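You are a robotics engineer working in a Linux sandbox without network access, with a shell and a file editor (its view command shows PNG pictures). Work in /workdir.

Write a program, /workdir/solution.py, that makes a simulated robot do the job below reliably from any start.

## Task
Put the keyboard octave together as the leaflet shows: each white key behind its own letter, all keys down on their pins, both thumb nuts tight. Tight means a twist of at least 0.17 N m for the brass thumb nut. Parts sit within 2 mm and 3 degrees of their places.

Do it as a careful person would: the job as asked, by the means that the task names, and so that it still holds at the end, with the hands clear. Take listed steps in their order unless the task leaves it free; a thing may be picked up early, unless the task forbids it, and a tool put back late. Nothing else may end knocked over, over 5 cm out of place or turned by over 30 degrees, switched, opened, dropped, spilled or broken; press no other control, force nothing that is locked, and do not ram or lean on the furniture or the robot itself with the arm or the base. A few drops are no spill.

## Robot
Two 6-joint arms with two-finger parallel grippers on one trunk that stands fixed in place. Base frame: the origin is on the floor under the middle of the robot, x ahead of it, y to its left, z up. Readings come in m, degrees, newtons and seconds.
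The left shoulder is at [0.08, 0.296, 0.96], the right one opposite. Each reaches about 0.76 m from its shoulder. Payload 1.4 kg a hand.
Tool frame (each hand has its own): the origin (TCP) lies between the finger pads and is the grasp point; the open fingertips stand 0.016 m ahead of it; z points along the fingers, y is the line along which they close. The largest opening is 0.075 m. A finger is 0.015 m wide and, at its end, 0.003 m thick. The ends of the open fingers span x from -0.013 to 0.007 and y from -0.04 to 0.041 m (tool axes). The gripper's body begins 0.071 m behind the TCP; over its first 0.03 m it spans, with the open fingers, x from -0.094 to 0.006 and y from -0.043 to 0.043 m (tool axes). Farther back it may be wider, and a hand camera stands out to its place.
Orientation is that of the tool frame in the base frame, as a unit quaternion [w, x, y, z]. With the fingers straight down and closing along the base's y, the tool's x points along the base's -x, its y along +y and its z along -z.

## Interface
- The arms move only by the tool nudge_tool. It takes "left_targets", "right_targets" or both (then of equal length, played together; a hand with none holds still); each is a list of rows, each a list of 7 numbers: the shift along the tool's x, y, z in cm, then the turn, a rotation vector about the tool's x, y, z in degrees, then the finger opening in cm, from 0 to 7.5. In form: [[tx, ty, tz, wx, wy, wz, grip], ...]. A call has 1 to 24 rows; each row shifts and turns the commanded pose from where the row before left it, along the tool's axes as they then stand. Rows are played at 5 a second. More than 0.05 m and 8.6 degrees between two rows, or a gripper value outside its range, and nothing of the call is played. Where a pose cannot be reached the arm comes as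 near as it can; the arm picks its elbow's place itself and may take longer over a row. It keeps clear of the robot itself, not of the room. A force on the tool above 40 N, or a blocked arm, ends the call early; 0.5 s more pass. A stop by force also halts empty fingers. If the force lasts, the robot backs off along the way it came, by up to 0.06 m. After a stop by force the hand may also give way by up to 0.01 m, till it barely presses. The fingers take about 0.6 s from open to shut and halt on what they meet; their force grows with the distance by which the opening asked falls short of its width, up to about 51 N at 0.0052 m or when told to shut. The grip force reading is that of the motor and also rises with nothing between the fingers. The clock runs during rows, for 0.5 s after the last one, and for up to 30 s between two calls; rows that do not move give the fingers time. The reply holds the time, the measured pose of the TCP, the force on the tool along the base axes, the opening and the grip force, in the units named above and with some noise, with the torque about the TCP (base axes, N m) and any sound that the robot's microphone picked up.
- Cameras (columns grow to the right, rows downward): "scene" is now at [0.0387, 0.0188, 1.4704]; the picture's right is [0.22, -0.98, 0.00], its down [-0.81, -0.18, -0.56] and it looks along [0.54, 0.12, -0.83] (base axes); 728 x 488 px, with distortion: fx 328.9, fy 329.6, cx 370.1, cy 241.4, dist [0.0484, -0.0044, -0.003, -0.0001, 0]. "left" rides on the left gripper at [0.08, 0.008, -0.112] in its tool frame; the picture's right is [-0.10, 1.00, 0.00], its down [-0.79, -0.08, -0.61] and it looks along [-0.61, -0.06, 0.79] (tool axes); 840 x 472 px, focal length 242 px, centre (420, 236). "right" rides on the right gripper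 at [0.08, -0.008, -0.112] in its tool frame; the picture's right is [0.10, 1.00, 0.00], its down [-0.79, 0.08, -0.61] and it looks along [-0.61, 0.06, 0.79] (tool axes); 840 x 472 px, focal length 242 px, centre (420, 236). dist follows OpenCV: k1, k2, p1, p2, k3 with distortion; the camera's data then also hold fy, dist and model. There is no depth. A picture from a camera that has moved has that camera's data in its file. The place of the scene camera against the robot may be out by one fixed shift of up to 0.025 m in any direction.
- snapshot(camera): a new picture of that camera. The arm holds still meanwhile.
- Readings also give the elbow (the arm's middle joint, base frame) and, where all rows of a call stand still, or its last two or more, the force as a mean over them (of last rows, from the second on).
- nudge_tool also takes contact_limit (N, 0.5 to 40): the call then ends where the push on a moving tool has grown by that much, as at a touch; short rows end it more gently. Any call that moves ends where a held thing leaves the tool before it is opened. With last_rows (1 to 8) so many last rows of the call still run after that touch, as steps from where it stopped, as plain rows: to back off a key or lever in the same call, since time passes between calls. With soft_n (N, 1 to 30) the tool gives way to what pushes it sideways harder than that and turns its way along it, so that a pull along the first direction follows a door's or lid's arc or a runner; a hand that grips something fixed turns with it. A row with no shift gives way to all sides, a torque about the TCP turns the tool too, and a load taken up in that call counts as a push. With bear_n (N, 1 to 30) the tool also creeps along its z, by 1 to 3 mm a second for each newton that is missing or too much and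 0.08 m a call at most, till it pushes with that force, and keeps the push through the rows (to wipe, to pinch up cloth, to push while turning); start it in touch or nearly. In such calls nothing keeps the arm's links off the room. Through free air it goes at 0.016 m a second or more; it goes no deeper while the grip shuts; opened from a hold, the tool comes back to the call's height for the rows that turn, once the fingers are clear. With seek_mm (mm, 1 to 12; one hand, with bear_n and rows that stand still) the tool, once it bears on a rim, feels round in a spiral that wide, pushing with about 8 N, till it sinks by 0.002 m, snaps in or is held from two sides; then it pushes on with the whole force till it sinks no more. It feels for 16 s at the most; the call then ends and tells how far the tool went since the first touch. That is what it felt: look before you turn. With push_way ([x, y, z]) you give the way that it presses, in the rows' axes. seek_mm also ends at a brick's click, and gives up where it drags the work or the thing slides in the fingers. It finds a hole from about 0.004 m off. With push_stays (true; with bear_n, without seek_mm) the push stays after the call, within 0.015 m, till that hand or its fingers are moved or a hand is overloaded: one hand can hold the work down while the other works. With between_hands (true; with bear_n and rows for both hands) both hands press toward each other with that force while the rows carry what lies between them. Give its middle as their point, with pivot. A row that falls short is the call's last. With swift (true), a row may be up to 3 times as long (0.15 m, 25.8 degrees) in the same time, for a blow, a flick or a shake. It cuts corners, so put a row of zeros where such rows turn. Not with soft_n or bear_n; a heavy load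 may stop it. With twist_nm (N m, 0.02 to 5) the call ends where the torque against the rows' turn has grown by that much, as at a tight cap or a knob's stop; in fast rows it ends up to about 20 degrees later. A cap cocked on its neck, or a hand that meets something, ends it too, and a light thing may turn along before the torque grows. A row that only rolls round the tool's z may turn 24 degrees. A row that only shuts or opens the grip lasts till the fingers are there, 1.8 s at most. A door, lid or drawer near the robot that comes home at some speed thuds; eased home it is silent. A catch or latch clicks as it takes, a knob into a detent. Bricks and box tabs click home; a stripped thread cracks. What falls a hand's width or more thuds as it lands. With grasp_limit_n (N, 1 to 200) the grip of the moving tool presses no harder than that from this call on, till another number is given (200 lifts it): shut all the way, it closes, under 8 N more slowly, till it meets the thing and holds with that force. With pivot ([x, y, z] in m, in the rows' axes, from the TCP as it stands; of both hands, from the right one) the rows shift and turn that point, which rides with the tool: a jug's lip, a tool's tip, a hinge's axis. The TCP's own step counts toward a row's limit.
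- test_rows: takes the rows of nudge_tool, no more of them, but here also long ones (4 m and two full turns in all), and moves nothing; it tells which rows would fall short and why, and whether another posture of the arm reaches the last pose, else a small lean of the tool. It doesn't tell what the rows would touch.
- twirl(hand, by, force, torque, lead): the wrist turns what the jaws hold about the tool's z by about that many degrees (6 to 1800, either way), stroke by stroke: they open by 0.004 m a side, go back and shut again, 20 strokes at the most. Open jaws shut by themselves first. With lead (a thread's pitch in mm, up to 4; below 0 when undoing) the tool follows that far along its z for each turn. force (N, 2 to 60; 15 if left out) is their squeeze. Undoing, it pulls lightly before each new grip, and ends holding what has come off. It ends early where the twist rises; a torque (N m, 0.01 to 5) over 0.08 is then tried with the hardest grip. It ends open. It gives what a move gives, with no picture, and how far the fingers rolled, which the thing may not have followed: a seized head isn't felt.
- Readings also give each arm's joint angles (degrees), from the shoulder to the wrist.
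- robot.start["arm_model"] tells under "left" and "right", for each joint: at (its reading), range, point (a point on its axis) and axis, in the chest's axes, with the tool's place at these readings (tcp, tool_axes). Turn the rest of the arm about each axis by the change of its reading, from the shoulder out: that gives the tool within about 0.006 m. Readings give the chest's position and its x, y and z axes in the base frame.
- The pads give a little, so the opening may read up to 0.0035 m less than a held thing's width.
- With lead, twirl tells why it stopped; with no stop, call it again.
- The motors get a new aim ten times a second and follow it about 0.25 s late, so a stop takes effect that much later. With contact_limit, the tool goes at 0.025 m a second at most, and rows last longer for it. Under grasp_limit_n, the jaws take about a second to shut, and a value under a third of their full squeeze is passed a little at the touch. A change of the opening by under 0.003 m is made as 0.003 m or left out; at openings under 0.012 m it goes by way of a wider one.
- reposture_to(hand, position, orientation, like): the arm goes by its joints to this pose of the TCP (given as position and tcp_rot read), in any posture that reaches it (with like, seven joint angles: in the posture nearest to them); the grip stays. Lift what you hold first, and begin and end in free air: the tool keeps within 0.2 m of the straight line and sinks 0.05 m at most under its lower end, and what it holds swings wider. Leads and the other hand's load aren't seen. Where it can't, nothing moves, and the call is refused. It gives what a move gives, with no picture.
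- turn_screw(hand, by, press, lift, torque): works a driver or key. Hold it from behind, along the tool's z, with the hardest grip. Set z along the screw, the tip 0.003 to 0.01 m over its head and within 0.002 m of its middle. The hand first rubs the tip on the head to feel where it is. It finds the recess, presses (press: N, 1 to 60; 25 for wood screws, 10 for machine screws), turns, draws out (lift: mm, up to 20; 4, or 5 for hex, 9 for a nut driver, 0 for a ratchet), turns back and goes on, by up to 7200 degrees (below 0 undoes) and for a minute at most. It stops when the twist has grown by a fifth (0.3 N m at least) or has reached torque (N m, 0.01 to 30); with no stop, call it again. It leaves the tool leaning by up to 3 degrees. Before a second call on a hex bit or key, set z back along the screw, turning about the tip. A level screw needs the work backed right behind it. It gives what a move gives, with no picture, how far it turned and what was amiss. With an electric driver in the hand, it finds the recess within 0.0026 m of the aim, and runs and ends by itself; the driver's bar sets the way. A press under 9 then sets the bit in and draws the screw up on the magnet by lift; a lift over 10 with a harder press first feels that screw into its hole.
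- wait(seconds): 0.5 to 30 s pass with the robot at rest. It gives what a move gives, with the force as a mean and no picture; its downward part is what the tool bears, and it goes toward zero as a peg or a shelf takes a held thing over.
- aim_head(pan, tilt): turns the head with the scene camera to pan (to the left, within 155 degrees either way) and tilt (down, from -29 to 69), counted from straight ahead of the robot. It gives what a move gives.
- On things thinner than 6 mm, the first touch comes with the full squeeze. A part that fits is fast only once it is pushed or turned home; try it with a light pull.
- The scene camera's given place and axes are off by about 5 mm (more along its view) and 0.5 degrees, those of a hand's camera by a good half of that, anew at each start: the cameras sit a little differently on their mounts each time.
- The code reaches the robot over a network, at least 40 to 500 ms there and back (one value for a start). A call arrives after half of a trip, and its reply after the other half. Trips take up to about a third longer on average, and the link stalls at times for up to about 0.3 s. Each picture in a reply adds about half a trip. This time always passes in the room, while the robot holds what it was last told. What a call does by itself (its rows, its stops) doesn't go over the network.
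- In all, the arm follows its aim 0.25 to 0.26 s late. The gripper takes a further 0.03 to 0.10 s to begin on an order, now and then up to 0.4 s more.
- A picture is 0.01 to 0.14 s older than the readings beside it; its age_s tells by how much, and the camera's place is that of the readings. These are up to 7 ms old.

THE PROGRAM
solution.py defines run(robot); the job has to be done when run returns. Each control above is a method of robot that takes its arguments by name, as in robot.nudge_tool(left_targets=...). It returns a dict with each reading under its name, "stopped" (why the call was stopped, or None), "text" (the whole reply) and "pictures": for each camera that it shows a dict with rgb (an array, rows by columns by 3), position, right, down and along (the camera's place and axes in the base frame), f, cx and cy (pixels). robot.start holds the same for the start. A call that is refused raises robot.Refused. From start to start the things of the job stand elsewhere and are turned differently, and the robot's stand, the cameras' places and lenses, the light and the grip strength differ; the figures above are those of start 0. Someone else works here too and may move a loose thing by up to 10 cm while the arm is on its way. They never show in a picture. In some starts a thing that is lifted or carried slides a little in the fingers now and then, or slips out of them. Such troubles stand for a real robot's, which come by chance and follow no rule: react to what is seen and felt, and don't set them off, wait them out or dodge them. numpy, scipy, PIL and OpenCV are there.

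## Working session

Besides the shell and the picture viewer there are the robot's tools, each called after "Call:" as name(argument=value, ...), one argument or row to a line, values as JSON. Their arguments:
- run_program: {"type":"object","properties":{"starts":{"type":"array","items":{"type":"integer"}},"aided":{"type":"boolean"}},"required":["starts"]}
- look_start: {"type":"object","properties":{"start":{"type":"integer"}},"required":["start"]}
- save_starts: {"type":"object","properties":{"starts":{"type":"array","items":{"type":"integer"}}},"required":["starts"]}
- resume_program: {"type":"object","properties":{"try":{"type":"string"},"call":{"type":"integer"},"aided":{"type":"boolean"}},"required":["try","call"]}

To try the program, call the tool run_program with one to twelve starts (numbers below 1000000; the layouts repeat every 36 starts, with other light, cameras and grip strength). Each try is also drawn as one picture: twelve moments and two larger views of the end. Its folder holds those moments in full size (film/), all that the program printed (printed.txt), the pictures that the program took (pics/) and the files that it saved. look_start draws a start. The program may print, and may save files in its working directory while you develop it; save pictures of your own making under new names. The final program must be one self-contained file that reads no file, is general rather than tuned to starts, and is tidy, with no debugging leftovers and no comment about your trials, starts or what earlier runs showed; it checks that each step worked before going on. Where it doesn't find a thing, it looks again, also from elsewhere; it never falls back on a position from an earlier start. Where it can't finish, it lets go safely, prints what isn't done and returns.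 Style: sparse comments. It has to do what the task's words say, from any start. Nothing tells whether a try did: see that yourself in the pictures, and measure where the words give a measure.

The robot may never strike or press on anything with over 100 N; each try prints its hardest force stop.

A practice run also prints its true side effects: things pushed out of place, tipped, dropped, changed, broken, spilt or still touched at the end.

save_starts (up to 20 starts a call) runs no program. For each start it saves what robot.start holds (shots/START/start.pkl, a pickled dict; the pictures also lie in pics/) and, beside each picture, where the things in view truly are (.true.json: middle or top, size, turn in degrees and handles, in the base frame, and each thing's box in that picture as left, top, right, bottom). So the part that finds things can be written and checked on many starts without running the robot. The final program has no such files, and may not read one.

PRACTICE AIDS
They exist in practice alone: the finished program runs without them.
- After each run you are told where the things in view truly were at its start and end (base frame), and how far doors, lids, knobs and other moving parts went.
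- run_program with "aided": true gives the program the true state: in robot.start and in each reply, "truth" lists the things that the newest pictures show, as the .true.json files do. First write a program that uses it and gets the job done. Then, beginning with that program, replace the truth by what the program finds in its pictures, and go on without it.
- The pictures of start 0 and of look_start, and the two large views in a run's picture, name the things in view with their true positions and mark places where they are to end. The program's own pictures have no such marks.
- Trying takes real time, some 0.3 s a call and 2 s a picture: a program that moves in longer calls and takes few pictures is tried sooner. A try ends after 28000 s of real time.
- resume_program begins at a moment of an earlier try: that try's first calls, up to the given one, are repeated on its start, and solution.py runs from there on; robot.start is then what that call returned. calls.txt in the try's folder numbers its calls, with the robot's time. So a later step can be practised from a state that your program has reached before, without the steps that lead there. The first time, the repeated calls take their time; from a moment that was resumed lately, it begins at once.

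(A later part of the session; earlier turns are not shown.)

```bash
cd /workdir && ls -la . src dev runs && cat src/a_geo.py src/b_shapes.py
```

```text
.:
total 36
drwxr-xr-x  8 agent agent 4096 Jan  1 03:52 .
drwxr-xr-x 22 root  root  4096 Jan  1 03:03 ..
drwxr-xr-x  3 agent agent 4096 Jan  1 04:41 dev
drwxr-xr-x  2 agent agent 4096 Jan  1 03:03 pics
drwxr-xr-x  9 agent agent 4096 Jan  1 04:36 runs
drwxr-xr-x 40 agent agent 4096 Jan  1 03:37 shots
-rw-r--r--  1 agent agent 1051 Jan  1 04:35 solution.py
drwxr-xr-x  2 agent agent 4096 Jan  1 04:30 src
drwxr-xr-x  3 agent agent 4096 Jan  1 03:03 start0

dev:
total 592
drwxr-xr-x 3 agent agent   4096 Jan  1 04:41 .
drwxr-xr-x 8 agent agent   4096 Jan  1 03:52 ..
drwxr-xr-x 2 agent agent   4096 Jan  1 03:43 __pycache__
-rw-r--r-- 1 agent agent   1579 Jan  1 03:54 armerr.py
-rw-r--r-- 1 agent agent   2308 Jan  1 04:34 armfit.py
-rw-r--r-- 1 agent agent   3522 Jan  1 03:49 ba0.py
-rw-r--r-- 1 agent agent   2609 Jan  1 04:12 cal.py
-rw-r--r-- 1 agent agent   1533 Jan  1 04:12 cal_finger.py
-rw-r--r-- 1 agent agent   2881 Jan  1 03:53 cal_frame.py
-rw-r--r-- 1 agent agent   5528 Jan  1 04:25 cal_parts.py
-rw-r--r-- 1 agent agent   1627 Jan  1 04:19 cal_parts2.py
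-rw-r--r-- 1 agent agent   1576 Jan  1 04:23 cal_parts3.py
-rw-r--r-- 1 agent agent   1817 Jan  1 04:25 cal_parts4.py
-rw-r--r-- 1 agent agent   2616 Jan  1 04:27 cal_parts5.py
-rw-r--r-- 1 agent agent   2049 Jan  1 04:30 cal_pins.py
-rw-r--r-- 1 agent agent    668 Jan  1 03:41 crop.py
-rw-r--r-- 1 agent agent   1985 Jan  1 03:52 dv.py
-rw-r--r-- 1 agent agent 112334 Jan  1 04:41 layouts.pkl
-rw-r--r-- 1 agent agent   4365 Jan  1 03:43 lib0.py
-rw-r--r-- 1 agent agent 198893 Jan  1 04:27 parts7d.pkl
-rw-r--r-- 1 agent agent 199863 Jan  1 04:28 parts7e.pkl
-rw-r--r-- 1 agent agent   1148 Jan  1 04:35 rt.py
-rw-r--r-- 1 agent agent   2276 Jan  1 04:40 truthfit.py

runs:
total 36
drwxr-xr-x 9 agent agent 4096 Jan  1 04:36 .
drwxr-xr-x 8 agent agent 4096 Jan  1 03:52 ..
drwxr-xr-x 3 agent agent 4096 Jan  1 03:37 003_start4
drwxr-xr-x 4 agent agent 4096 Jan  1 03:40 004_start5
drwxr-xr-x 4 agent agent 4096 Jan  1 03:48 005_start5
drwxr-xr-x 4 agent agent 4096 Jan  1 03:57 006_start5
drwxr-xr-x 4 agent agent 4096 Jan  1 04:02 007_start5
drwxr-xr-x 4 agent agent 4096 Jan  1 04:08 008_start5
drwxr-xr-x 4 agent agent 4096 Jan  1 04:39 009_start5

src:
total 40
drwxr-xr-x 2 agent agent  4096 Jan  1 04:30 .
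drwxr-xr-x 8 agent agent  4096 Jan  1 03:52 ..
-rw-r--r-- 1 agent agent  5355 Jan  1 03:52 a_geo.py
-rw-r--r-- 1 agent agent  3560 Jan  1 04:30 b_shapes.py
-rw-r--r-- 1 agent agent 11878 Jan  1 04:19 c_vis.py
-rw-r--r-- 1 agent agent  4520 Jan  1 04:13 d_kin.py
"""Assembles the keyboard octave. Lengths are in mm and poses are 4 x 4 matrices unless a name says otherwise."""
import cv2
import numpy as np
from scipy.spatial import ConvexHull, cKDTree
from scipy.spatial.transform import Rotation

TABLE = 740.0
EYE = np.eye(4)
UP = np.array([0.0, 0.0, 1.0])


class Trouble(Exception):
    """A step did not work."""


# ---------------------------------------------------------------- geometry

def rot(vector):
    return cv2.Rodrigues(np.asarray(vector, float))[0]


def rotvec(matrix):
    return Rotation.from_matrix(matrix).as_rotvec()


def pose(place=(0, 0, 0), axes=None):
    out = np.eye(4)
    out[:3, 3] = place
    if axes is not None:
        out[:3, :3] = axes
    return out


def shift(x=0.0, y=0.0, z=0.0):
    return pose((x, y, z))


def turn(x=0.0, y=0.0, z=0.0):
    return pose(axes=rot(np.radians([x, y, z])))


def inv(t):
    return pose(-t[:3, :3].T @ t[:3, 3], t[:3, :3].T)


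def apply(t, points):
    return np.asarray(points, float) @ t[:3, :3].T + t[:3, 3]


def twist(t):
    return np.r_[t[:3, 3], rotvec(t[:3, :3])]


def untwist(v):
    return pose(v[:3], rot(v[3:]))


def unit(v):
    return v / np.maximum(np.linalg.norm(v, axis=-1, keepdims=True), 1e-9)


def heading(t):
    return np.degrees(np.arctan2(t[1, 0], t[0, 0]))


def wrap(angle):
    return (angle + 180.0) % 360.0 - 180.0


def angle_of(t):
    return np.degrees(np.linalg.norm(rotvec(t[:3, :3])))


def spread(mm, degrees):
    return np.r_[np.ones(3) * mm, np.radians(np.ones(3) * degrees)]


class Shape:
    """Convex solids that hide things, and the edges that show in a picture."""

    def __init__(self, step=2.5):
        self.step = step
        self.solids, self.corners, self.rods = [], [], []
        self.points, self.tangents, self.lines = np.zeros((0, 3)), np.zeros((0, 3)), np.zeros(0, int)

    def add_edge(self, points, tangents):
        number = self.lines[-1] + 1 if len(self.lines) else 0
        self.points = np.vstack([self.points, points])
        self.tangents = np.vstack([self.tangents, np.broadcast_to(tangents, points.shape)])
        self.lines = np.r_[self.lines, np.full(len(points), number)]

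    def line(self, a, b):
        a, b = np.array(a, float), np.array(b, float)
        count = max(1, int(np.linalg.norm(b - a) / self.step + 0.013))
        self.add_edge(a + np.outer((np.arange(count) + 1.0) / (count + 1), b - a), unit(b - a))

    def loop(self, corners):
        for a, b in zip(corners, np.roll(corners, -1, axis=0)):
            self.line(a, b)

    def ring(self, x, y, z, radius, count=16):
        a = np.arange(count) * 2 * np.pi / count
        self.add_edge(np.c_[x + radius * np.cos(a), y + radius * np.sin(a), np.full(count, z)],
                      np.c_[-np.sin(a), np.cos(a), 0 * a])

    def solid(self, corners):
        corners = np.array(corners, float)
        planes = ConvexHull(corners).equations
        self.solids.append(planes[np.unique(planes.round(4), axis=0, return_index=True)[1]])
        self.corners.append(corners)

    def block(self, x0, x1, y0, y1, z0, z1):
        self.solid([(x, y, z) for x in (x0, x1) for y in (y0, y1) for z in (z0, z1)])

    def outline(self, corners, z0, z1, foot=True):
        self.loop([(x, y, z1) for x, y in corners])
        if foot:
            self.loop([(x, y, z0) for x, y in corners])
            for x, y in corners:
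                self.line((x, y, z0), (x, y, z1))

    def box(self, x0, x1, y0, y1, z0, z1, foot=True):
        self.block(x0, x1, y0, y1, z0, z1)
        self.outline([(x0, y0), (x1, y0), (x1, y1), (x0, y1)], z0, z1, foot)

    def rod(self, x, y, z0, z1, radius, sides=0):
        count = max(2, int((z1 - z0) / self.step + 0.013))
        self.rods += [(x, y, z0 + (z1 - z0) * (i + 0.5) / count, radius) for i in range(count)]
        if sides:
            a = np.arange(sides) * 2 * np.pi / sides
            self.solid([(x + radius * np.cos(b), y + radius * np.sin(b), z) for b in a for z in (z0, z1)])

    def edges(self, eye):
        """Edge points, their directions and line numbers as seen from eye."""
        if not self.rods:
            return self.points, self.tangents, self.lines
        rods = np.array(self.rods)
        way = eye[:2] - rods[:, :2]
        sine = rods[:, 3:] / np.linalg.norm(way, axis=1, keepdims=True)
        way = unit(way)
        across = way[:, ::-1] * [-1, 1] * np.sqrt(np.maximum(1 - sine ** 2, 0))
        sides = [np.c_[rods[:, :2] + rods[:, 3:] * (way * sine + s * across), rods[:, 2]] for s in (1, -1)]
        number = 1000 + 2 * np.cumsum(np.r_[0, np.abs(np.diff(rods[:, [0, 1, 3]], axis=0)).sum(1) > 1e-6])
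        return (np.vstack([self.points] + sides), np.vstack([self.tangents, np.tile(UP, (2 * len(rods), 1))]),
                np.r_[self.lines, number, number + 1])

    def hides(self, eye, points, margin):
        hidden = np.zeros(len(points), bool)
        rays = points - eye
        for planes in self.solids:
            height = planes[:, :3] @ eye + planes[:, 3] - margin
            rate = rays @ planes[:, :3].T
            cut = -height / np.where(np.abs(rate) < 1e-9, 1e-9, rate)
            enter = np.where(rate <= -1e-9, cut, 0.0).max(1)
            leave = np.where(rate > -1e-9, cut, 1.0).min(1)
            hidden |= np.maximum(enter, 0.0) < np.minimum(leave, 1.0)
        return hidden


# ---------------------------------------------------------------- the parts
# x runs to the back of the keyboard and y to its left. A part's origin lies under its rear hole.

LETTERS = "CDEFGAB"
PITCH = 23.6
BOARD, FELT = 20.9, 24.9
PIN_X, PIN_TOP, GUIDE_TOP = 58.85, 47.5, 34.0
STUD_X, STUD_Y, STUD_TOP = 75.2, 97.8, 66.0
DOWEL_X, DOWEL_TOP = -45.4, 38.0
WHITE_Y = [75.74, 47.2, 18.66, 4.94, -22.07, -48.73, -75.74]
BLACK_Y = [62.07, 32.33, -8.73, -35.4, -62.07]
TAILS = [12.73, 15.1, 12.73, 12.73, 12.06, 12.06, 12.73]
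CHEEK_TOP = BOARD + 21.4
RAIL_TOP = CHEEK_TOP + 12.0


def head_y(i):
    return (3 - i) * PITCH - WHITE_Y[i]


def frame_shape():
    s = Shape()
    s.box(-90.2, 90.2, -114, 114, 4, BOARD)
    for x0, x1 in ((-57.25, -35.7), (-6.95, 10.5), (49.5, 80.9)):
        s.box(x0, x1, -82.1, 82.1, BOARD, FELT)
    for i in range(7):
        s.ring(-78.5, (3 - i) * PITCH, BOARD, 7.5, 20)
    for side in (1, -1):
        s.rod(DOWEL_X, side * STUD_Y, BOARD + 1, DOWEL_TOP - 3, 3.0, 8)
        s.rod(STUD_X, side * STUD_Y, BOARD + 1, STUD_TOP - 1.5, 3.0, 8)
    return s


def white_shape(i):
    s, t, y = Shape(), TAILS[i] / 2, head_y(i)
    s.block(-83, 21.95, -t, t, 0, 16)
    s.block(-128.8, -82.45, y - 11.27, y + 11.27, 0, 16)
    outline = [(21.95, -t), (21.95, t), (-82.45, t), (-82.45, y + 11.27), (-128.8, y + 11.27), (-128.8, y - 11.27),
               (-82.45, y - 11.27), (-82.45, -t)]
    s.outline([(x, v) for x, v in outline if x != -82.45 or abs(y + np.sign(v) * (11.27 - t)) > 1], 0, 16)
    s.line((-6.1, -t, 16), (-6.1, t, 16))
    s.ring(0, 0, 16, 2.15, 8)
    s.ring(-110.45, y, 16, 7.86, 20)
    return s


def black_shape():
    s = Shape()
    s.box(-81.4, 21.6, -6.23, 6.23, 0, 15.95)
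    s.block(-80.3, -8.1, -5.2, 5.2, 15.9, 27.75)
    top = [(-80.3, -5.2), (-8.1, -5.2), (-8.1, 5.2), (-80.3, 5.2)]
    s.outline(top, 0, 27.75, foot=False)
    for x, y in top:
        s.line((x, y, 16), (x, y, 27.75))
    return s


def cheek_shape():
    s = Shape()
    s.box(-135.55, 15.1, -13.38, 13.38, 0, CHEEK_TOP - BOARD)
    for x in (0, DOWEL_X - STUD_X):
        s.ring(x, 0, CHEEK_TOP - BOARD, 3.5, 12)
    return s


def rail_shape():
    """Its origin lies under its middle, and x runs along it."""
    s = Shape()
    s.box(-111.1, 111.1, -8.88, 8.88, 0, 12)
    for x in (STUD_Y, -STUD_Y):
        s.ring(x, 0, 12, 3.67, 12)
    return s


def nut_shape():
    s = Shape()
    s.rod(0, 0, 0, 14, 11.7, 24)
    s.ring(0, 0, 14, 11.86, 28)
    s.ring(0, 0, 0, 11.86, 28)
    s.ring(0, 0, 14, 3.07, 8)
    return s


def finger_shape(side):
    """In the tool's axes, with the pad at y = 0."""
    s = Shape(2.0)
    at = lambda x, y, z: (x, side * y, z)
    s.line(at(6.2, 3.03, 15.2), at(6.3, 7.7, -11.45))
    s.line(at(6.3, 7.7, -11.45), at(6.61, 20.16, -41.94))
    s.line(at(-7.73, -0.38, 13.02), at(-45.0, 1.9, -29.15))
    s.line(at(5.08, 0.32, 17.15), at(-7.73, -0.38, 13.02))
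    s.line(at(5.08, 1.92, 17.15), at(5.08, 0.12, 17.15))
    return s


def hand_shape(opening):
    s = Shape()
    for side in (1, -1):
        at = lambda x, y, z: (x, side * (opening / 2 + y), z)
        waist = [at(6.3, 1, -11.5), at(6.3, 7.7, -11.5), at(-29.5, 1, -11.5), at(-29.5, 7.7, -11.5)]
        s.solid(waist + [at(6, 0, 17), at(6, 2.7, 17), at(-7.7, -0.3, 13), at(-7.7, 3.2, 13)])
        s.solid(waist + [at(7, 2, -62), at(7, 23, -48), at(7, 24, -62), at(-74, 3, -62), at(-74, 24, -62)])
    s.block(-94, 12, -43 - opening / 4, 43 + opening / 4, -101, -57)
    s.block(-80, -8, -34, 34, -200, -101)
    return s
```

```bash
cd /workdir && cat src/c_vis.py src/d_kin.py
```

```text
# ---------------------------------------------------------------- fitting shapes to pictures

class Node:
    """A pose, in the world or on a parent. Where it has a spread, a fit may move it about its prior."""

    def __init__(self, local, shape=None, parent=None, sigma=None, margin=0.0, weight=1.0):
        self.local, self.shape, self.parent, self.sigma = local.copy(), shape, parent, sigma
        self.prior, self.margin, self.weight = local.copy(), margin, weight
        self.cov, self.seen, self.score = None, 0, 0.0

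    @property
    def world(self):
        return self.local if self.parent is None else self.parent.world @ self.local

    def chain(self):
        return [self] + ([] if self.parent is None else self.parent.chain())


class View:
    """A picture with the node of its camera."""

    def __init__(self, picture, camera):
        self.camera, self.rgb = camera, np.asarray(picture["rgb"])
        self.focal = np.array([picture["f"], picture.get("fy", picture["f"])], float)
        self.centre = np.array([picture["cx"], picture["cy"]], float) - 0.5
        self.dist = np.array(picture.get("dist", [0] * 5), float)
        self.size = np.array(self.rgb.shape[1::-1])
        self.image = cv2.GaussianBlur(self.rgb.astype(np.float32), (0, 0), 0.6)

    def project(self, points):
        """Pixels of points that are given in the camera's axes."""
        xy = points[..., :2] / np.maximum(points[..., 2:], 1.0)
        if self.dist.any():
            k1, k2, p1, p2, k3 = self.dist
            x, y = np.clip(xy[..., 0], -2, 2), np.clip(xy[..., 1], -2, 2)
            r = x * x + y * y
            gain = 1 + r * (k1 + r * (k2 + r * k3))
            xy = np.stack([x * gain + 2 * p1 * x * y + p2 * (r + 2 * x * x),
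                           y * gain + p1 * (r + 2 * y * y) + 2 * p2 * x * y], -1)
        return xy * self.focal + self.centre

    def pixels(self, points):
        return self.project(apply(inv(self.camera.world), points))

    def inside(self, uv, border=4):
        return ((uv >= border) & (uv <= self.size - 1 - border)).all(-1)

    def colours(self, uv):
        flat = uv.reshape(-1, uv.shape[-2], 2).astype(np.float32) if uv.ndim > 2 else uv[None].astype(np.float32)
        out = [cv2.remap(self.image, flat[i:i + 30000], None, cv2.INTER_CUBIC, borderMode=cv2.BORDER_REPLICATE)
               for i in range(0, len(flat), 30000)]
        return np.concatenate(out).reshape(uv.shape[:-1] + (3,))

    def clear(self, points, bodies, own=None):
        """Which of these world points no body hides."""
        eye, free = self.camera.world[:3, 3], np.ones(len(points), bool)
        for body in bodies:
            back = inv(body.world)
            margin = body.margin if body.margin and body is not own else -0.08
            free[free] = ~body.shape.hides(apply(back, eye), apply(back, points[free]), margin)
        return free


class Edges:
    """The edge points of some bodies that a view shows."""

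    def __init__(self, view, bodies, screens=()):
        self.view, self.bodies = view, bodies
        eye, parts = view.camera.world[:3, 3], []
        for index, body in enumerate(bodies):
            points, tangents, lines = body.shape.edges(apply(inv(body.world), eye))
            world = apply(body.world, points)
            local = apply(inv(view.camera.world), world)
            keep = (local[:, 2] > 20) & view.inside(view.project(local)) & (world[:, 2] > TABLE - 15)
            keep[keep] = view.clear(world[keep], list(bodies) + list(screens), body)
            parts.append((points[keep], tangents[keep], lines[keep] + 10000 * index, np.nonzero(keep)[0]))
        self.points, self.tangents, self.lines, self.index = (np.concatenate(p) for p in zip(*parts))
        self.owner = self.lines // 10000
        self.place()
        self.room = np.full(len(self.uv), 99.0)
        if len(self.uv) > 1:
            i, j = cKDTree(self.uv).query_pairs(9.0, output_type="ndarray").T
            gap = self.uv[j] - self.uv[i]
            across = np.abs((gap * self.normal[i]).sum(1))
            rival = (self.lines[i] != self.lines[j]) & (np.abs((self.normal[i] * self.normal[j]).sum(1)) > 0.85)
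            rival &= (across > 0.4) & ((gap ** 2).sum(1) - across ** 2 < 16)
            for side in (i, j):
                np.minimum.at(self.room, side[rival], across[rival])

    def place(self):
        self.world, tangents = np.empty_like(self.points), np.empty_like(self.points)
        for index, body in enumerate(self.bodies):
            mine = self.owner == index
            self.world[mine] = apply(body.world, self.points[mine])
            tangents[mine] = self.tangents[mine] @ body.world[:3, :3].T
        self.uv = self.view.pixels(self.world)
        along = self.view.pixels(self.world + tangents) - self.uv
        self.density = np.clip(np.linalg.norm(along, axis=1) * 0.8, 0.1, 1.0)
        self.normal = unit(along)[:, ::-1] * [-1, 1]

    def profiles(self, reach):
        """Colour change across each edge, at half-pixel steps and pooled with its neighbours on the line."""
        steps = np.arange(-reach - 1.0, reach + 1.01, 0.5)
        across = self.uv[:, None] + steps[:, None] * self.normal[:, None]
        along = self.normal[:, None, ::-1] * [1, -1]
        colour = sum(self.view.colours(across + s * along) for s in (-1.0, 0.0, 1.0)) / 3
        slope = (colour[:, 2:] - colour[:, :-2]) * (160 / (colour[:, 1:-1].mean(2, keepdims=True) + 60)) ** 0.5
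        linked = ((np.diff(self.lines) == 0) & (np.diff(self.index) == 1))[:, None, None]
        pooled, count = slope.copy(), np.ones((len(slope), 1, 1))
        pooled[1:] += 0.6 * linked * slope[:-1]
        pooled[:-1] += 0.6 * linked * slope[1:]
        count[1:] += 0.6 * linked
        count[:-1] += 0.6 * linked
        self.light = (pooled / count).mean(2)
        return steps[1:-1], np.linalg.norm(pooled / count, axis=2)

    def search(self, reach):
        """Finds the picture's edge near each point."""
        if not len(self.uv):
            self.target, self.trust, self.polarity, self.strength = self.uv, np.zeros(0), np.zeros(0), np.zeros(0)
            return
        steps, slope = self.profiles(reach)
        peak = (slope[:, 1:-1] >= slope[:, :-2]) & (slope[:, 1:-1] > slope[:, 2:])
        width = np.minimum(0.7 * reach, np.maximum(0.45 * self.room, 0.35 * reach))[:, None]
        merit = peak * np.sqrt(slope[:, 1:-1]) * np.exp(-0.5 * (steps[1:-1] / width) ** 2)
        best, rows = merit.argmax(1) + 1, np.arange(len(slope))
        before, top, after = (slope[rows, best + k] for k in (-1, 0, 1))
        offset = steps[best] + 0.25 * np.clip((before - after) / np.minimum(before - 2 * top + after, -1e-6), -1, 1)
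        self.strength = top * (merit.max(1) > 0)
        self.polarity = np.clip(self.light[rows, best] / 25, -1, 1)
        self.target = self.uv + offset[:, None] * self.normal
        self.trust = self.strength ** 2 / (self.strength ** 2 + 64) * self.density
        self.trust *= np.clip((self.room - 1.5) / 2.5, 0.05, 1) * np.array([b.weight for b in self.bodies])[self.owner]

    def misses(self):
        return ((self.target - self.uv) * self.normal).sum(1)

    def jacobian(self, free):
        gradient = np.stack([((self.view.pixels(self.world + 0.1 * e) - self.uv) * self.normal).sum(1) * 10
                             for e in np.eye(3)], 1)
        out = np.zeros((len(self.uv), 6 * len(free)))
        for k, node in enumerate(free):
            sign = np.array([node in b.chain() for b in self.bodies], float)[self.owner]
            sign -= node in self.view.camera.chain()
            if sign.any():
                t = node.world
                g = gradient @ t[:3, :3]
                out[:, 6 * k:6 * k + 6] = sign[:, None] * np.c_[g, np.cross(apply(inv(t), self.world), g)]
        return out


def fit(scenes, reaches=(5, 3, 2, 1.5)):
    """Moves the free nodes till the edges match. Scenes are (view, bodies, screens)."""
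    free = []
    for view, bodies, _ in scenes:
        for node in view.camera.chain() + [n for b in bodies for n in b.chain()]:
            if node.sigma is not None and node not in free:
                free.append(node)
    stiffness = np.concatenate([n.sigma for n in free]) ** -2.0
    for reach in reaches:
        sets = [Edges(*scene) for scene in scenes]
        for edges in sets:
            edges.search(reach)
        for width in (0.8 * reach, 0.5 * reach, 0.3 * reach):
            normal = np.diag(stiffness)
            pull = -stiffness * np.concatenate([twist(inv(n.prior) @ n.local) for n in free])
            for edges in sets:
                miss, jac = edges.misses(), edges.jacobian(free)
                weight = edges.trust / (1 + (miss / width) ** 2) ** 2
                normal = normal + jac.T @ (jac * weight[:, None])
                pull = pull + jac.T @ (weight * miss)
            for node, step in zip(free, np.linalg.solve(normal, pull).reshape(-1, 6)):
                node.local = node.local @ untwist(step)
            for edges in sets:
                edges.place()
    cov = np.linalg.inv(normal)
    for k, node in enumerate(free):
        node.cov = cov[6 * k:6 * k + 6, 6 * k:6 * k + 6]
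    for body in {b for edges in sets for b in edges.bodies}:
        body.seen = body.score = 0.0
    for edges in sets:
        count = edges.density * np.clip((edges.room - 1.5) / 2.5, 0.05, 1)
        match = count * (np.abs(edges.misses()) < 0.9) * np.clip((edges.strength - 2) / 5, 0, 1)
        for index, body in enumerate(edges.bodies):
            body.seen += count[edges.owner == index].sum()
            body.score += match[edges.owner == index].sum()
    for body in {b for edges in sets for b in edges.bodies}:
        body.score /= max(body.seen, 1.0)
    return sets


def slope_maps(view, blur):
    """Edge strength of the picture for eight directions."""
    image = cv2.GaussianBlur(np.sqrt(view.image + 8), (0, 0), 0.6)
    gx, gy = cv2.Sobel(image, -1, 1, 0) / 8, cv2.Sobel(image, -1, 0, 1) / 8
    xx, xy, yy = (gx * gx).sum(2), (gx * gy).sum(2), (gy * gy).sum(2)
    maps = []
    for a in np.arange(8) * np.pi / 8:
        power = np.cos(a) ** 2 * xx + 2 * np.cos(a) * np.sin(a) * xy + np.sin(a) ** 2 * yy
        share = power / (xx + yy + 1e-6)
        maps.append(cv2.GaussianBlur((power / (power + 0.12) * share ** 2).astype(np.float32), (0, 0), blur))
    return np.stack(maps)


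def best_shift(maps, edges, reach):
    """The shift of the picture, in pixels, that lays the edge points best on its edges."""
    way = np.round(np.arctan2(edges.normal[:, 1], edges.normal[:, 0]) / (np.pi / 8)).astype(int) % 8
    padded = np.pad(maps, ((0, 0), (reach, reach), (reach, reach)))
    total = np.zeros((2 * reach + 1,) * 2)
    for k, (u, v), weight in zip(way, np.round(edges.uv).astype(int), edges.density):
        total += weight * padded[k, v:v + 2 * reach + 1, u:u + 2 * reach + 1]
    row, column = np.unravel_index(total.argmax(), total.shape)
    return np.array([column - reach, row - reach], float), total.max() / max(edges.density.sum(), 1.0)


def merits(maps, edges, moves):
    """How well the edge points would lie on the picture's edges after each of these moves in the world."""
    lines = np.unique(edges.lines, return_inverse=True)[1]
    weight = edges.density * np.clip((edges.room - 1.0) / 2.5, 0.2, 1)
    weight = weight / np.sqrt(np.bincount(lines, edges.density)[lines] + 2)
    way = np.round(np.arctan2(edges.normal[:, 1], edges.normal[:, 0]) / (np.pi / 8)).astype(int) % 8
    moves = (inv(edges.view.camera.world) @ moves).astype(np.float32)
    points = edges.world.astype(np.float32) @ moves[:, :3, :3].transpose(0, 2, 1) + moves[:, None, :3, 3]
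    uv = np.clip(np.round(edges.view.project(points)).astype(int), 0, edges.view.size - 1)
    return maps[way, uv[..., 1], uv[..., 0]] @ weight / max(weight.sum(), 1e-6)


# ---------------------------------------------------------------- arms

JOINTS = [0, 1, 3, 4, 5, 6]


def grip_axes(yaw=0.0, tilt=0.0):
    """Fingers down, leaning forward by tilt, with the camera behind them."""
    return turn(z=yaw) @ turn(y=180.0 - tilt)


def read_pose(position, quaternion):
    return pose(np.array(position) * 1000, Rotation.from_quat(np.roll(quaternion, -1)).as_matrix())


def camera_pose(picture):
    axes = Rotation.from_matrix(np.array([picture["right"], picture["down"], picture["along"]]).T)
    return pose(np.array(picture["position"]) * 1000, axes.as_matrix())


class Chain:
    """The kinematics of one arm. Joint angles are in degrees."""

    def __init__(self, model, chest):
        self.at, self.range = np.array(model["at"])[JOINTS], np.array(model["range"])[JOINTS]
        self.points = apply(chest, np.array(model["point"])[JOINTS] * 1000)
        self.axes = unit(np.array(model["axis"], float)[JOINTS]) @ chest[:3, :3].T
        self.tool = chest @ pose(np.array(model["tcp"]) * 1000,
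                                 Rotation.from_matrix(np.array(model["tool_axes"]).T).as_matrix())
        self.points[4] += self.axes[4] * ((self.points[5] - self.points[4]) @ self.axes[4])

    def links(self, q):
        """The tool's pose, with the point and the axis of each joint."""
        t, points, axes = np.eye(4), np.empty((6, 3)), np.empty((6, 3))
        for i, angle in enumerate(np.radians(q - self.at)):
            points[i], axes[i] = t[:3, :3] @ self.points[i] + t[:3, 3], t[:3, :3] @ self.axes[i]
            r = rot(self.axes[i] * angle)
            t = t @ pose(self.points[i] - r @ self.points[i], r)
        return t @ self.tool, points, axes

    def forward(self, q):
        return self.links(q)[0]

    def rates(self, q, point=None):
        """Shift of a point on the tool and turn of the tool, both per degree of each joint."""
        t, points, axes = self.links(q)
        arms = (t[:3, 3] if point is None else point) - points
        return np.vstack([np.cross(axes, arms).T, axes.T]) * np.pi / 180

    def guess(self, goal):
        """Joint angles in closed form for the posture with the elbow up."""
        home, base = self.points, self.points[0]
        wrist = apply(goal @ inv(self.tool), home[4])
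        way = wrist - base
        radial = unit(way * [1, 1, 0])
        z = goal[:3, 2]
        link = unit(radial * (z @ radial) + UP * z[2])
        q = self.at.copy()
        home_radial = unit((home[4] - base) * [1, 1, 0])
        q[0] += np.degrees(np.arctan2(np.cross(home_radial, radial) @ self.axes[0], home_radial @ radial))
        flat = lambda v, r: complex(v @ r, v[2])
        upper, fore = flat(home[2] - home[1], home_radial), flat(home[3] - home[2], home_radial)
        home_link = flat(unit(home_radial * (self.tool[:3, 2] @ home_radial) + UP * self.tool[2, 2]), home_radial)
        pitch = flat(link, radial) / home_link
        span = flat(way, radial) - flat(home[1] - base, home_radial) - flat(home[4] - home[3], home_radial) * pitch
        cosine = (abs(span) ** 2 + abs(upper) ** 2 - abs(fore) ** 2) / (2 * abs(span) * abs(upper))
        if abs(cosine) > 1.01:
            return None
        lifted = span / abs(span) * abs(upper) * np.exp(1j * np.arccos(np.clip(cosine, -1, 0.999)))
        q[1:4] -= np.diff(np.degrees(np.angle([1, lifted / upper, (span - lifted) / fore, pitch])))
        for i in (4, 5):
            t, _, axes = self.links(q)
            have, want = (np.cross(axes[i], m[:3, 2 if i == 4 else 0]) for m in (t, goal))
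            q[i] += np.degrees(np.arctan2(np.cross(have, want) @ axes[i], have @ want))
        q[5] = wrap(q[5])
        return q

    def solve(self, goal, start=None):
        """Joint angles for a pose, or None."""
        q = self.guess(goal) if start is None else np.array(start, float)
        for _ in range(0 if q is None else 25):
            t = self.forward(q)
            miss = np.r_[goal[:3, 3] - t[:3, 3], cv2.Rodrigues(goal[:3, :3] @ t[:3, :3].T)[0][:, 0] * 200]
            if np.abs(miss).max() < 0.005:
                return q
            jac = self.rates(q) * np.array([1, 1, 1, 200, 200, 200])[:, None]
            step = np.linalg.solve(jac.T @ jac + 1e-3 * np.eye(6), jac.T @ miss)
            q = q + step * min(1.0, 20 / np.abs(step).max())
        return None

    def slack(self, q):
        """Degrees that are left to the nearest end of a joint's range."""
        return min((q - self.range[:, 0]).min(), (self.range[:, 1] - q).min())
```

```bash
cd /workdir && cat dev/lib0.py dev/dv.py dev/rt.py dev/cal.py dev/truthfit.py solution.py
```

```text
import numpy as np, time, pickle, os
from scipy.spatial.transform import Rotation as Rot
def q2R(q): return Rot.from_quat([q[1],q[2],q[3],q[0]]).as_matrix()
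def R2q(R):
    q=Rot.from_matrix(R).as_quat(); return [q[3],q[0],q[1],q[2]]
def rv(v): return Rot.from_rotvec(v).as_matrix()
def logR(R): return Rot.from_matrix(R).as_rotvec()
def Rz(a): return rv([0,0,np.radians(a)])
def Ry(a): return rv([0,np.radians(a),0])
def Rx(a): return rv([np.radians(a),0,0])
DOWN=np.diag([-1.,1,-1])
def ori(yaw,tilt): return Rz(yaw)@Ry(-tilt)@DOWN
J=[0,1,3,4,5,6]
class Kin:
    def __init__(s,m,chest):
        s.at=np.array(m['at'])[J]; s.rng=np.array(m['range'])[J]
        s.pt=np.array(m['point'])[J]+chest; s.ax=np.array(m['axis'],float)[J]; s.ax/=np.linalg.norm(s.ax,axis=1)[:,None]
        s.tcp=np.array(m['tcp'])+chest
        u,_,vt=np.linalg.svd(np.array(m['tool_axes']).T); s.R=u@vt
    def fk(s,q,jac=False):
        R=np.eye(3);t=np.zeros(3);A=[];P=[]
        for i in range(6):
            A.append(R@s.ax[i]);P.append(R@s.pt[i]+t)
            r=rv(s.ax[i]*np.radians(q[i]-s.at[i])); t=t+R@(s.pt[i]-r@s.pt[i]); R=R@r
        p=R@s.tcp+t
        if jac:
            A=np.array(A);P=np.array(P)
            return p,R@s.R,np.vstack([np.cross(A,p-P).T,A.T])
        return p,R@s.R
    def ik(s,p,R,q0=None):
        q=np.array(s.at if q0 is None else q0,float)
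        for i in range(60):
            pp,RR,Jm=s.fk(q,True)
            e=np.r_[p-pp,0.2*logR(R@RR.T)]; Jm[3:]*=0.2
            if np.linalg.norm(e)<1e-5: break
            d=np.linalg.solve(Jm.T@Jm+1e-5*np.eye(6),Jm.T@e); d*=min(1,0.4/np.abs(d).max())
            q=np.clip(q+np.degrees(d),s.rng[:,0],s.rng[:,1])
        return q,np.linalg.norm(e)
class Arm:
    def __init__(s,robot,h):
        s.r=robot;s.h=h;st=robot.start
        s.kin=Kin(st['arm_model'][h],np.array(st['chest position'])) if 'arm_model' in st else None
        s.read(st); s.cp=s.p.copy(); s.cR=s.R.copy(); s.g=s.open*100
    def read(s,r):
        h=s.h; s.last=r
        s.p=np.array(r[h+'_position']); s.R=q2R(r[h+'_tcp_rot']); s.open=r[h+'_opening']; s.f=np.array(r[h+'_force']); s.q=np.array(r[h+'_joint angles'])[J]
    def rows(s,p,R,g=None,step=0.03,astep=7,n=None):
        if g is not None: s.g=g
        g=min(7.5,s.g)
        w=logR(s.cR.T@R); d=p-s.cp
        if n is None: n=int(max(1,np.ceil(np.linalg.norm(d)/step),np.ceil(np.degrees(np.linalg.norm(w))/astep)))
        out=[]
        for i in range(n):
            out.append([*(100*s.cR.T@d/n),*np.degrees(w/n),g]); s.cR=s.cR@rv(w/n)
        s.cp=np.array(p,float); s.cR=R.copy()
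        return [[float(x) for x in r] for r in out]
    def go(s,p,R,g=None,step=0.03,still=0,n=None,**kw):
        rows=s.rows(np.array(p,float),R,g,step,n=n)+[[0,0,0,0,0,0,float(min(7.5,s.g))]]*still
        for i in range(0,len(rows),24):
            t=time.time()
            r=s.r.nudge_tool(**{s.h+'_targets':rows[i:i+24]},**kw); s.read(r); s.dt=time.time()-t
            if r['stopped']: print('STOP',r['stopped']); break
        return r
    def rep(s,tag=''):
        print(tag,s.h,'t',s.last['t'],'cmd',s.cp.round(4),'err mm',((s.p-s.cp)*1000).round(1),'deg',np.degrees(logR(s.R@s.cR.T)).round(2),'F',s.f,'q',s.q,'open',s.open,'pics',list(s.last.get('pictures',{})),'dt %.1f'%s.dt)
class Log:
    def __init__(s,robot):
        s.robot=robot; s.start=robot.start; s.Refused=robot.Refused; s.f=open('log.pkl','wb'); s.tag=''; s.put('start',{},robot.start)
    def put(s,name,kw,r):
        d={k:v for k,v in r.items() if k!='pictures'}
        d['pictures']={c:{k:v for k,v in p.items() if k!='rgb'} for c,p in r.get('pictures',{}).items()}
        pickle.dump((name,kw,d,s.tag),s.f); s.f.flush()
    def __getattr__(s,name):
        fn=getattr(s.robot,name)
        def call(**kw):
            r=fn(**kw); s.put(name,kw,r); return r
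        return call
def load(run):
    import glob,cv2
    d=glob.glob('/workdir/runs/%03d_*'%run)[0] if isinstance(run,int) else run
    f=open(d+'/log.pkl','rb'); out=[]
    while True:
        try: out.append(pickle.load(f))
        except Exception: break
    files={c:sorted(glob.glob(d+'/pics/*_%s.png'%c),key=lambda x:int(os.path.basename(x).split('_')[0])) for c in('left','right','scene')}
    for e in out:
        for c,p in e[2]['pictures'].items():
            p['file']=files[c].pop(0) if files[c] else None
    return out
import sys,glob,os,pickle,json,time
sys.path.insert(0,'/workdir/dev')
for _f in sorted(glob.glob('/workdir/src/*.py')): exec(compile(open(_f).read(),_f,'exec'))
from lib0 import load,q2R
np.set_printoptions(suppress=True,linewidth=220,precision=2)
def pic(p):
    d=dict(p); d['rgb']=cv2.imread(p['file'])[:,:,::-1].copy(); return d
def campose(p): return pose(np.array(p['position'])*1000,Rotation.from_matrix(np.array([p['right'],p['down'],p['along']]).T).as_matrix())
def toolpose(r,h): return pose(np.array(r[h+'_position'])*1000,q2R(r[h+'_tcp_rot']))
def tw(t):
    v=twist(t); v[3:]=np.degrees(v[3:]); return v
def draw(edges,sc=3,box=None,flip=True,pad=15):
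    v=edges.view; uv=edges.uv
    if box is None:
        lo=np.maximum(uv.min(0)-pad,0).astype(int); hi=np.minimum(uv.max(0)+pad,v.size).astype(int)
    else: lo,hi=np.array(box[:2]),np.array(box[2:])
    im=cv2.resize(v.rgb[lo[1]:hi[1],lo[0]:hi[0],::-1],None,fx=sc,fy=sc,interpolation=cv2.INTER_CUBIC).copy()
    m=edges.misses() if hasattr(edges,'target') else np.zeros(len(uv)); tr=getattr(edges,'trust',np.ones(len(uv)))
    for p,n,e,t in zip(uv,edges.normal,m,tr):
        q=(p+0.5-lo)*sc-0.5; a=n[::-1]*[1,-1]*sc*0.5
        col=(255,120,0) if t<0.08 else (0,255,0) if abs(e)<0.5 else (0,255,255) if abs(e)<1 else (0,0,255)
        cv2.line(im,tuple(np.round((q-a)*16).astype(int)),tuple(np.round((q+a)*16).astype(int)),col,1,cv2.LINE_AA,4)
    return im[::-1,::-1].copy() if flip else im
def sheet(ims,out='/tmp/a.png',W=1700):
    x=y=h=0;pos=[];w=0
    for im in ims:
        if x+im.shape[1]>W and x: x=0;y+=h;h=0
        pos.append((x,y));x+=im.shape[1];h=max(h,im.shape[0]);w=max(w,x)
    o=np.zeros((y+h,w,3),np.uint8)
    for im,(x,y) in zip(ims,pos): o[y:y+im.shape[0],x:x+im.shape[1]]=im
    cv2.imwrite(out,o)
def snaps(run):
    last=None
    for name,kw,r,tag in load(run):
        if 'left_position' in r: last=r
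        if name=='snapshot': yield kw['camera'],r['pictures'][kw['camera']],last,tag
import sys,glob,time,pickle
sys.path.insert(0,'/workdir/dev')
for _f in sorted(glob.glob('/workdir/src/*.py')): exec(compile(open(_f).read(),_f,'exec'))
from lib0 import Log
np.set_printoptions(suppress=True,linewidth=220,precision=2)
class RawArm:
    def __init__(s,robot,h):
        s.r,s.h=robot,h; st=robot.start
        s.chain=Chain(st['arm_model'][h],pose(np.array(st['chest position'])*1000,np.array(st['chest axes']).T)); s.read(st); s.cmd=s.q.copy(); s.g=7.5
    def read(s,r):
        s.last=r; s.T=read_pose(r[s.h+'_position'],r[s.h+'_tcp_rot']); s.q=s.chain.solve(s.T,np.array(r[s.h+'_joint angles'])[JOINTS])
    def play(s,qs,**kw):
        rows=[]
        for q in qs:
            d=twist(inv(s.chain.forward(s.cmd))@s.chain.forward(q)); s.cmd=np.array(q,float)
            rows.append([*map(float,d[:3]/10),*map(float,np.degrees(d[3:])),s.g])
        for i in range(0,len(rows),24):
            r=s.r.nudge_tool(**{s.h+'_targets':rows[i:i+24]},**kw); s.read(r)
            if r['stopped']: print('STOP',r['stopped'])
    def go(s,q):
        n=int(np.abs(q-s.cmd).max()/2.5)+1; s.play([s.cmd+(q-s.cmd)*(i+1)/n for i in range(n)])
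exec(open('/workdir/dev/dv.py').read())
def calibrate(scenes,P,build,keys,reaches,sig=2.0,verbose=True,bias=True):
    """build(P) -> {name: shape}; nodes carry .name"""
    free=[]
    def rel(S): 
        o=[]
        for n in S[0].camera.chain()+[n for b in S[1] for n in b.chain()]:
            if n.sigma is not None and n not in o: o.append(n)
        return o
    for S in scenes:
        for n in rel(S):
            if n not in free: free.append(n)
    bodies={b for S in scenes for b in list(S[1])+list(S[2])}
    K=len(keys)+1
    for reach in reaches:
        sh=build(P); var=[build({**P,k:P[k]+0.002}) for k in keys]
        for b in bodies:
            if getattr(b,'name',None) in sh: b.shape=sh[b.name]
        st=np.r_[np.full(K,sig**-2.0),np.concatenate([n.sigma for n in free])**-2.0]
        if not bias: st[K-1]=1e9
        N=np.diag(st); g=-st*np.r_[np.zeros(K),np.concatenate([twist(inv(n.prior)@n.local) for n in free])]
        tot=good=0; sets=[]
        for S in scenes:
            e=Edges(*S); e.search(reach); sets.append(e)
            if len(e.uv)<3: continue
            m=e.misses(); w=e.trust/(1+(m/(0.35*reach))**2)**2; fr=rel(S)
            Jp=np.zeros((len(m),K)); Jp[:,-1]=e.polarity
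            for i,b in enumerate(e.bodies):
                mine=e.owner==i
                if not mine.any() or getattr(b,'name',None) not in sh: continue
                eye=apply(inv(b.world),e.view.camera.world[:3,3]); base=b.shape.edges(eye)[0]
                for k,s in enumerate(var):
                    pts=s[b.name].edges(eye)[0]
                    if pts.shape!=base.shape or np.abs(pts-base).max()<1e-9: continue
                    Jp[mine,k]=((e.view.pixels(apply(b.world,pts[e.index[mine]]))-e.uv[mine])*e.normal[mine]).sum(1)/0.002
            Jm=np.c_[Jp,e.jacobian(fr)]; ix=np.r_[np.arange(K),np.concatenate([K+6*free.index(n)+np.arange(6) for n in fr])]
            N[np.ix_(ix,ix)]+=Jm.T@(Jm*w[:,None]); g[ix]+=Jm.T@(w*m); tot+=e.trust.sum(); good+=(e.trust*(np.abs(m)<0.5)).sum()
        d=np.linalg.solve(N,g)
        for k,x in zip(keys,d): P[k]+=1.2*x
        for n,s in zip(free,d[K:].reshape(-1,6)): n.local=n.local@untwist(1.2*s)
        if verbose: print('reach',reach,'good %.3f'%(good/tot),'bias %.2f'%d[K-1],flush=True)
    sd=np.sqrt(np.diag(np.linalg.inv(N)))
    print(', '.join('%s=%.2f(%.2f)'%(k,P[k],s) for k,s in zip(keys,sd)))
    return sets
def named(n,name): n.name=name; return n
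MOUNT={'left':untwist(np.r_[79.79,7.67,-110.8,np.radians([-28.44,-31.38,91.77])]),'right':untwist(np.r_[80.11,-7.82,-110.6,np.radians([-30.57,-27.71,81.12])])}
exec(open('/workdir/dev/dv.py').read())
SH={**{i:white_shape(i) for i in range(7)},'black':black_shape(),'cheek':cheek_shape(),'rail':rail_shape(),'nut':nut_shape(),'frame':frame_shape()}
COL=['red','orange','yellow','green','teal','blue','purple']
def truth_parts(things):
    out=[]
    for t in things:
        n=t['name']; c=np.array(t['centre'])*1000; yaw=t['yaw']+90
        if 'dot' in n: k=COL.index(n.split()[0]); off=(-53.4,head_y(k))
        else: k=[x for x in('black','cheek','rail','nut','frame') if x in n][0]; off={'black':(-29.9,0),'cheek':(-60.2,0)}.get(k,(0,0))
        if k=='rail': yaw+=90
        out.append((k,shift(c[0],c[1],TABLE)@turn(z=yaw)@shift(-off[0],-off[1])))
    return out
if __name__=='__main__':
    res={}; cols={}
    for s in range(38):
        st=pickle.load(open('/workdir/shots/%d/start.pkl'%s,'rb')); p=st['pictures']['scene']; cam=Node(camera_pose(p),sigma=spread(12,0.7)); v=View(p,cam)
        tp=truth_parts(json.load(open(glob.glob('/workdir/shots/%d/pics/*scene.true.json'%s)[0]))['things'])
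        bodies=[Node(T,SH[k]) for k,T in tp]; S=(v,bodies,[]); maps=slope_maps(v,0.8)
        moves=np.array([shift(x,y) for x in np.arange(-40,41,2.) for y in np.arange(-40,41,2.)]); m=merits(maps,Edges(*S),moves)
        cam.local=inv(moves[m.argmax()])@cam.local; fit([S],(3,2,1.5))
        F=Node(shift(550,30,TABLE),SH['frame'],sigma=np.r_[20,20,.01,1e-4,1e-4,.05])
        c=np.mean([T[:2,3] for k,T in tp if k in range(7)],0); F.local=shift(c[0]-30,c[1]-240,TABLE)
        for st_,n in ((4,25),(1.5,6)):
            moves=np.array([shift(x,y) for x in np.arange(-n,n+1)*st_ for y in np.arange(-n,n+1)*st_]); m=merits(maps,Edges(v,[F]),moves); F.local=moves[m.argmax()]@F.local
        F.prior=F.local.copy(); cam.sigma=None; fit([(v,[F],[])],(3,2,1.5))
        fl=[int(abs(wrap(heading(T)))>90) for k,T in tp if k!='rail' and k!='nut']
        print(s,'cam',(cam.local-camera_pose(p))[:3,3].round(0),'frame',F.local[:2,3].round(0),'%.1f'%heading(F.local),'%.2f'%F.score,'parts %.2f'%np.mean([b.score for b in bodies]),''.join(map(str,fl)),'rail',[(T[:2,3]-F.local[:2,3]).round(0) for k,T in tp if k=='rail'],st['head pan, tilt'])
        res[s]=(cam.local,F.local,tp)
    pickle.dump(res,open('/workdir/dev/layouts.pkl','wb'))
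exec(open('/workdir/dev/rt.py').read())
def run(robot):
    robot=Log(robot); rng=np.random.default_rng(0)
    for h,y in (('left',150),('right',-100)):
        A=RawArm(robot,h); q0=A.chain.solve(shift(460,y,860)@grip_axes(0,20)); A.go(q0); print(h,q0)
        band=np.array([0.4,1.5,1.0,1.1,0.85,0.75]); sg=np.array([1,1,-1,1,1,1])*np.sign(A.chain.axes@(A.chain.axes[1]+UP+[1,0,0]))
        for name,hi,lo,n,per in [('a',1.2,0.0,22,1),('b',0.8,0.2,22,1),('c',1.6,0.0,12,1),('d',2.0,0.4,22,1),('e',0.8,-0.2,22,2)]:
            E=[];t0=A.last['t']
            for k in range(8):
                q=q0+rng.uniform(-.7,.7,6); qs=[]
                for i in range(n):
                    a=band+(hi+(lo-hi)*i/(n-1))*np.array([.6,1,1,1,1,1]); s=(-1)**(i//per)
                    qs.append(q+s*sg*a*(0.5 if i==0 else 1))
                A.play(qs+[q,q],swift=True); E.append(A.q-q)
            E=np.array(E); P=E@A.chain.rates(q0)[:3].T
            print(name,'mean',E.mean(0),'std',E.std(0),'mm',P.std(0),'dt',(A.last['t']-t0)/8)
        A.go(A.chain.at)
```

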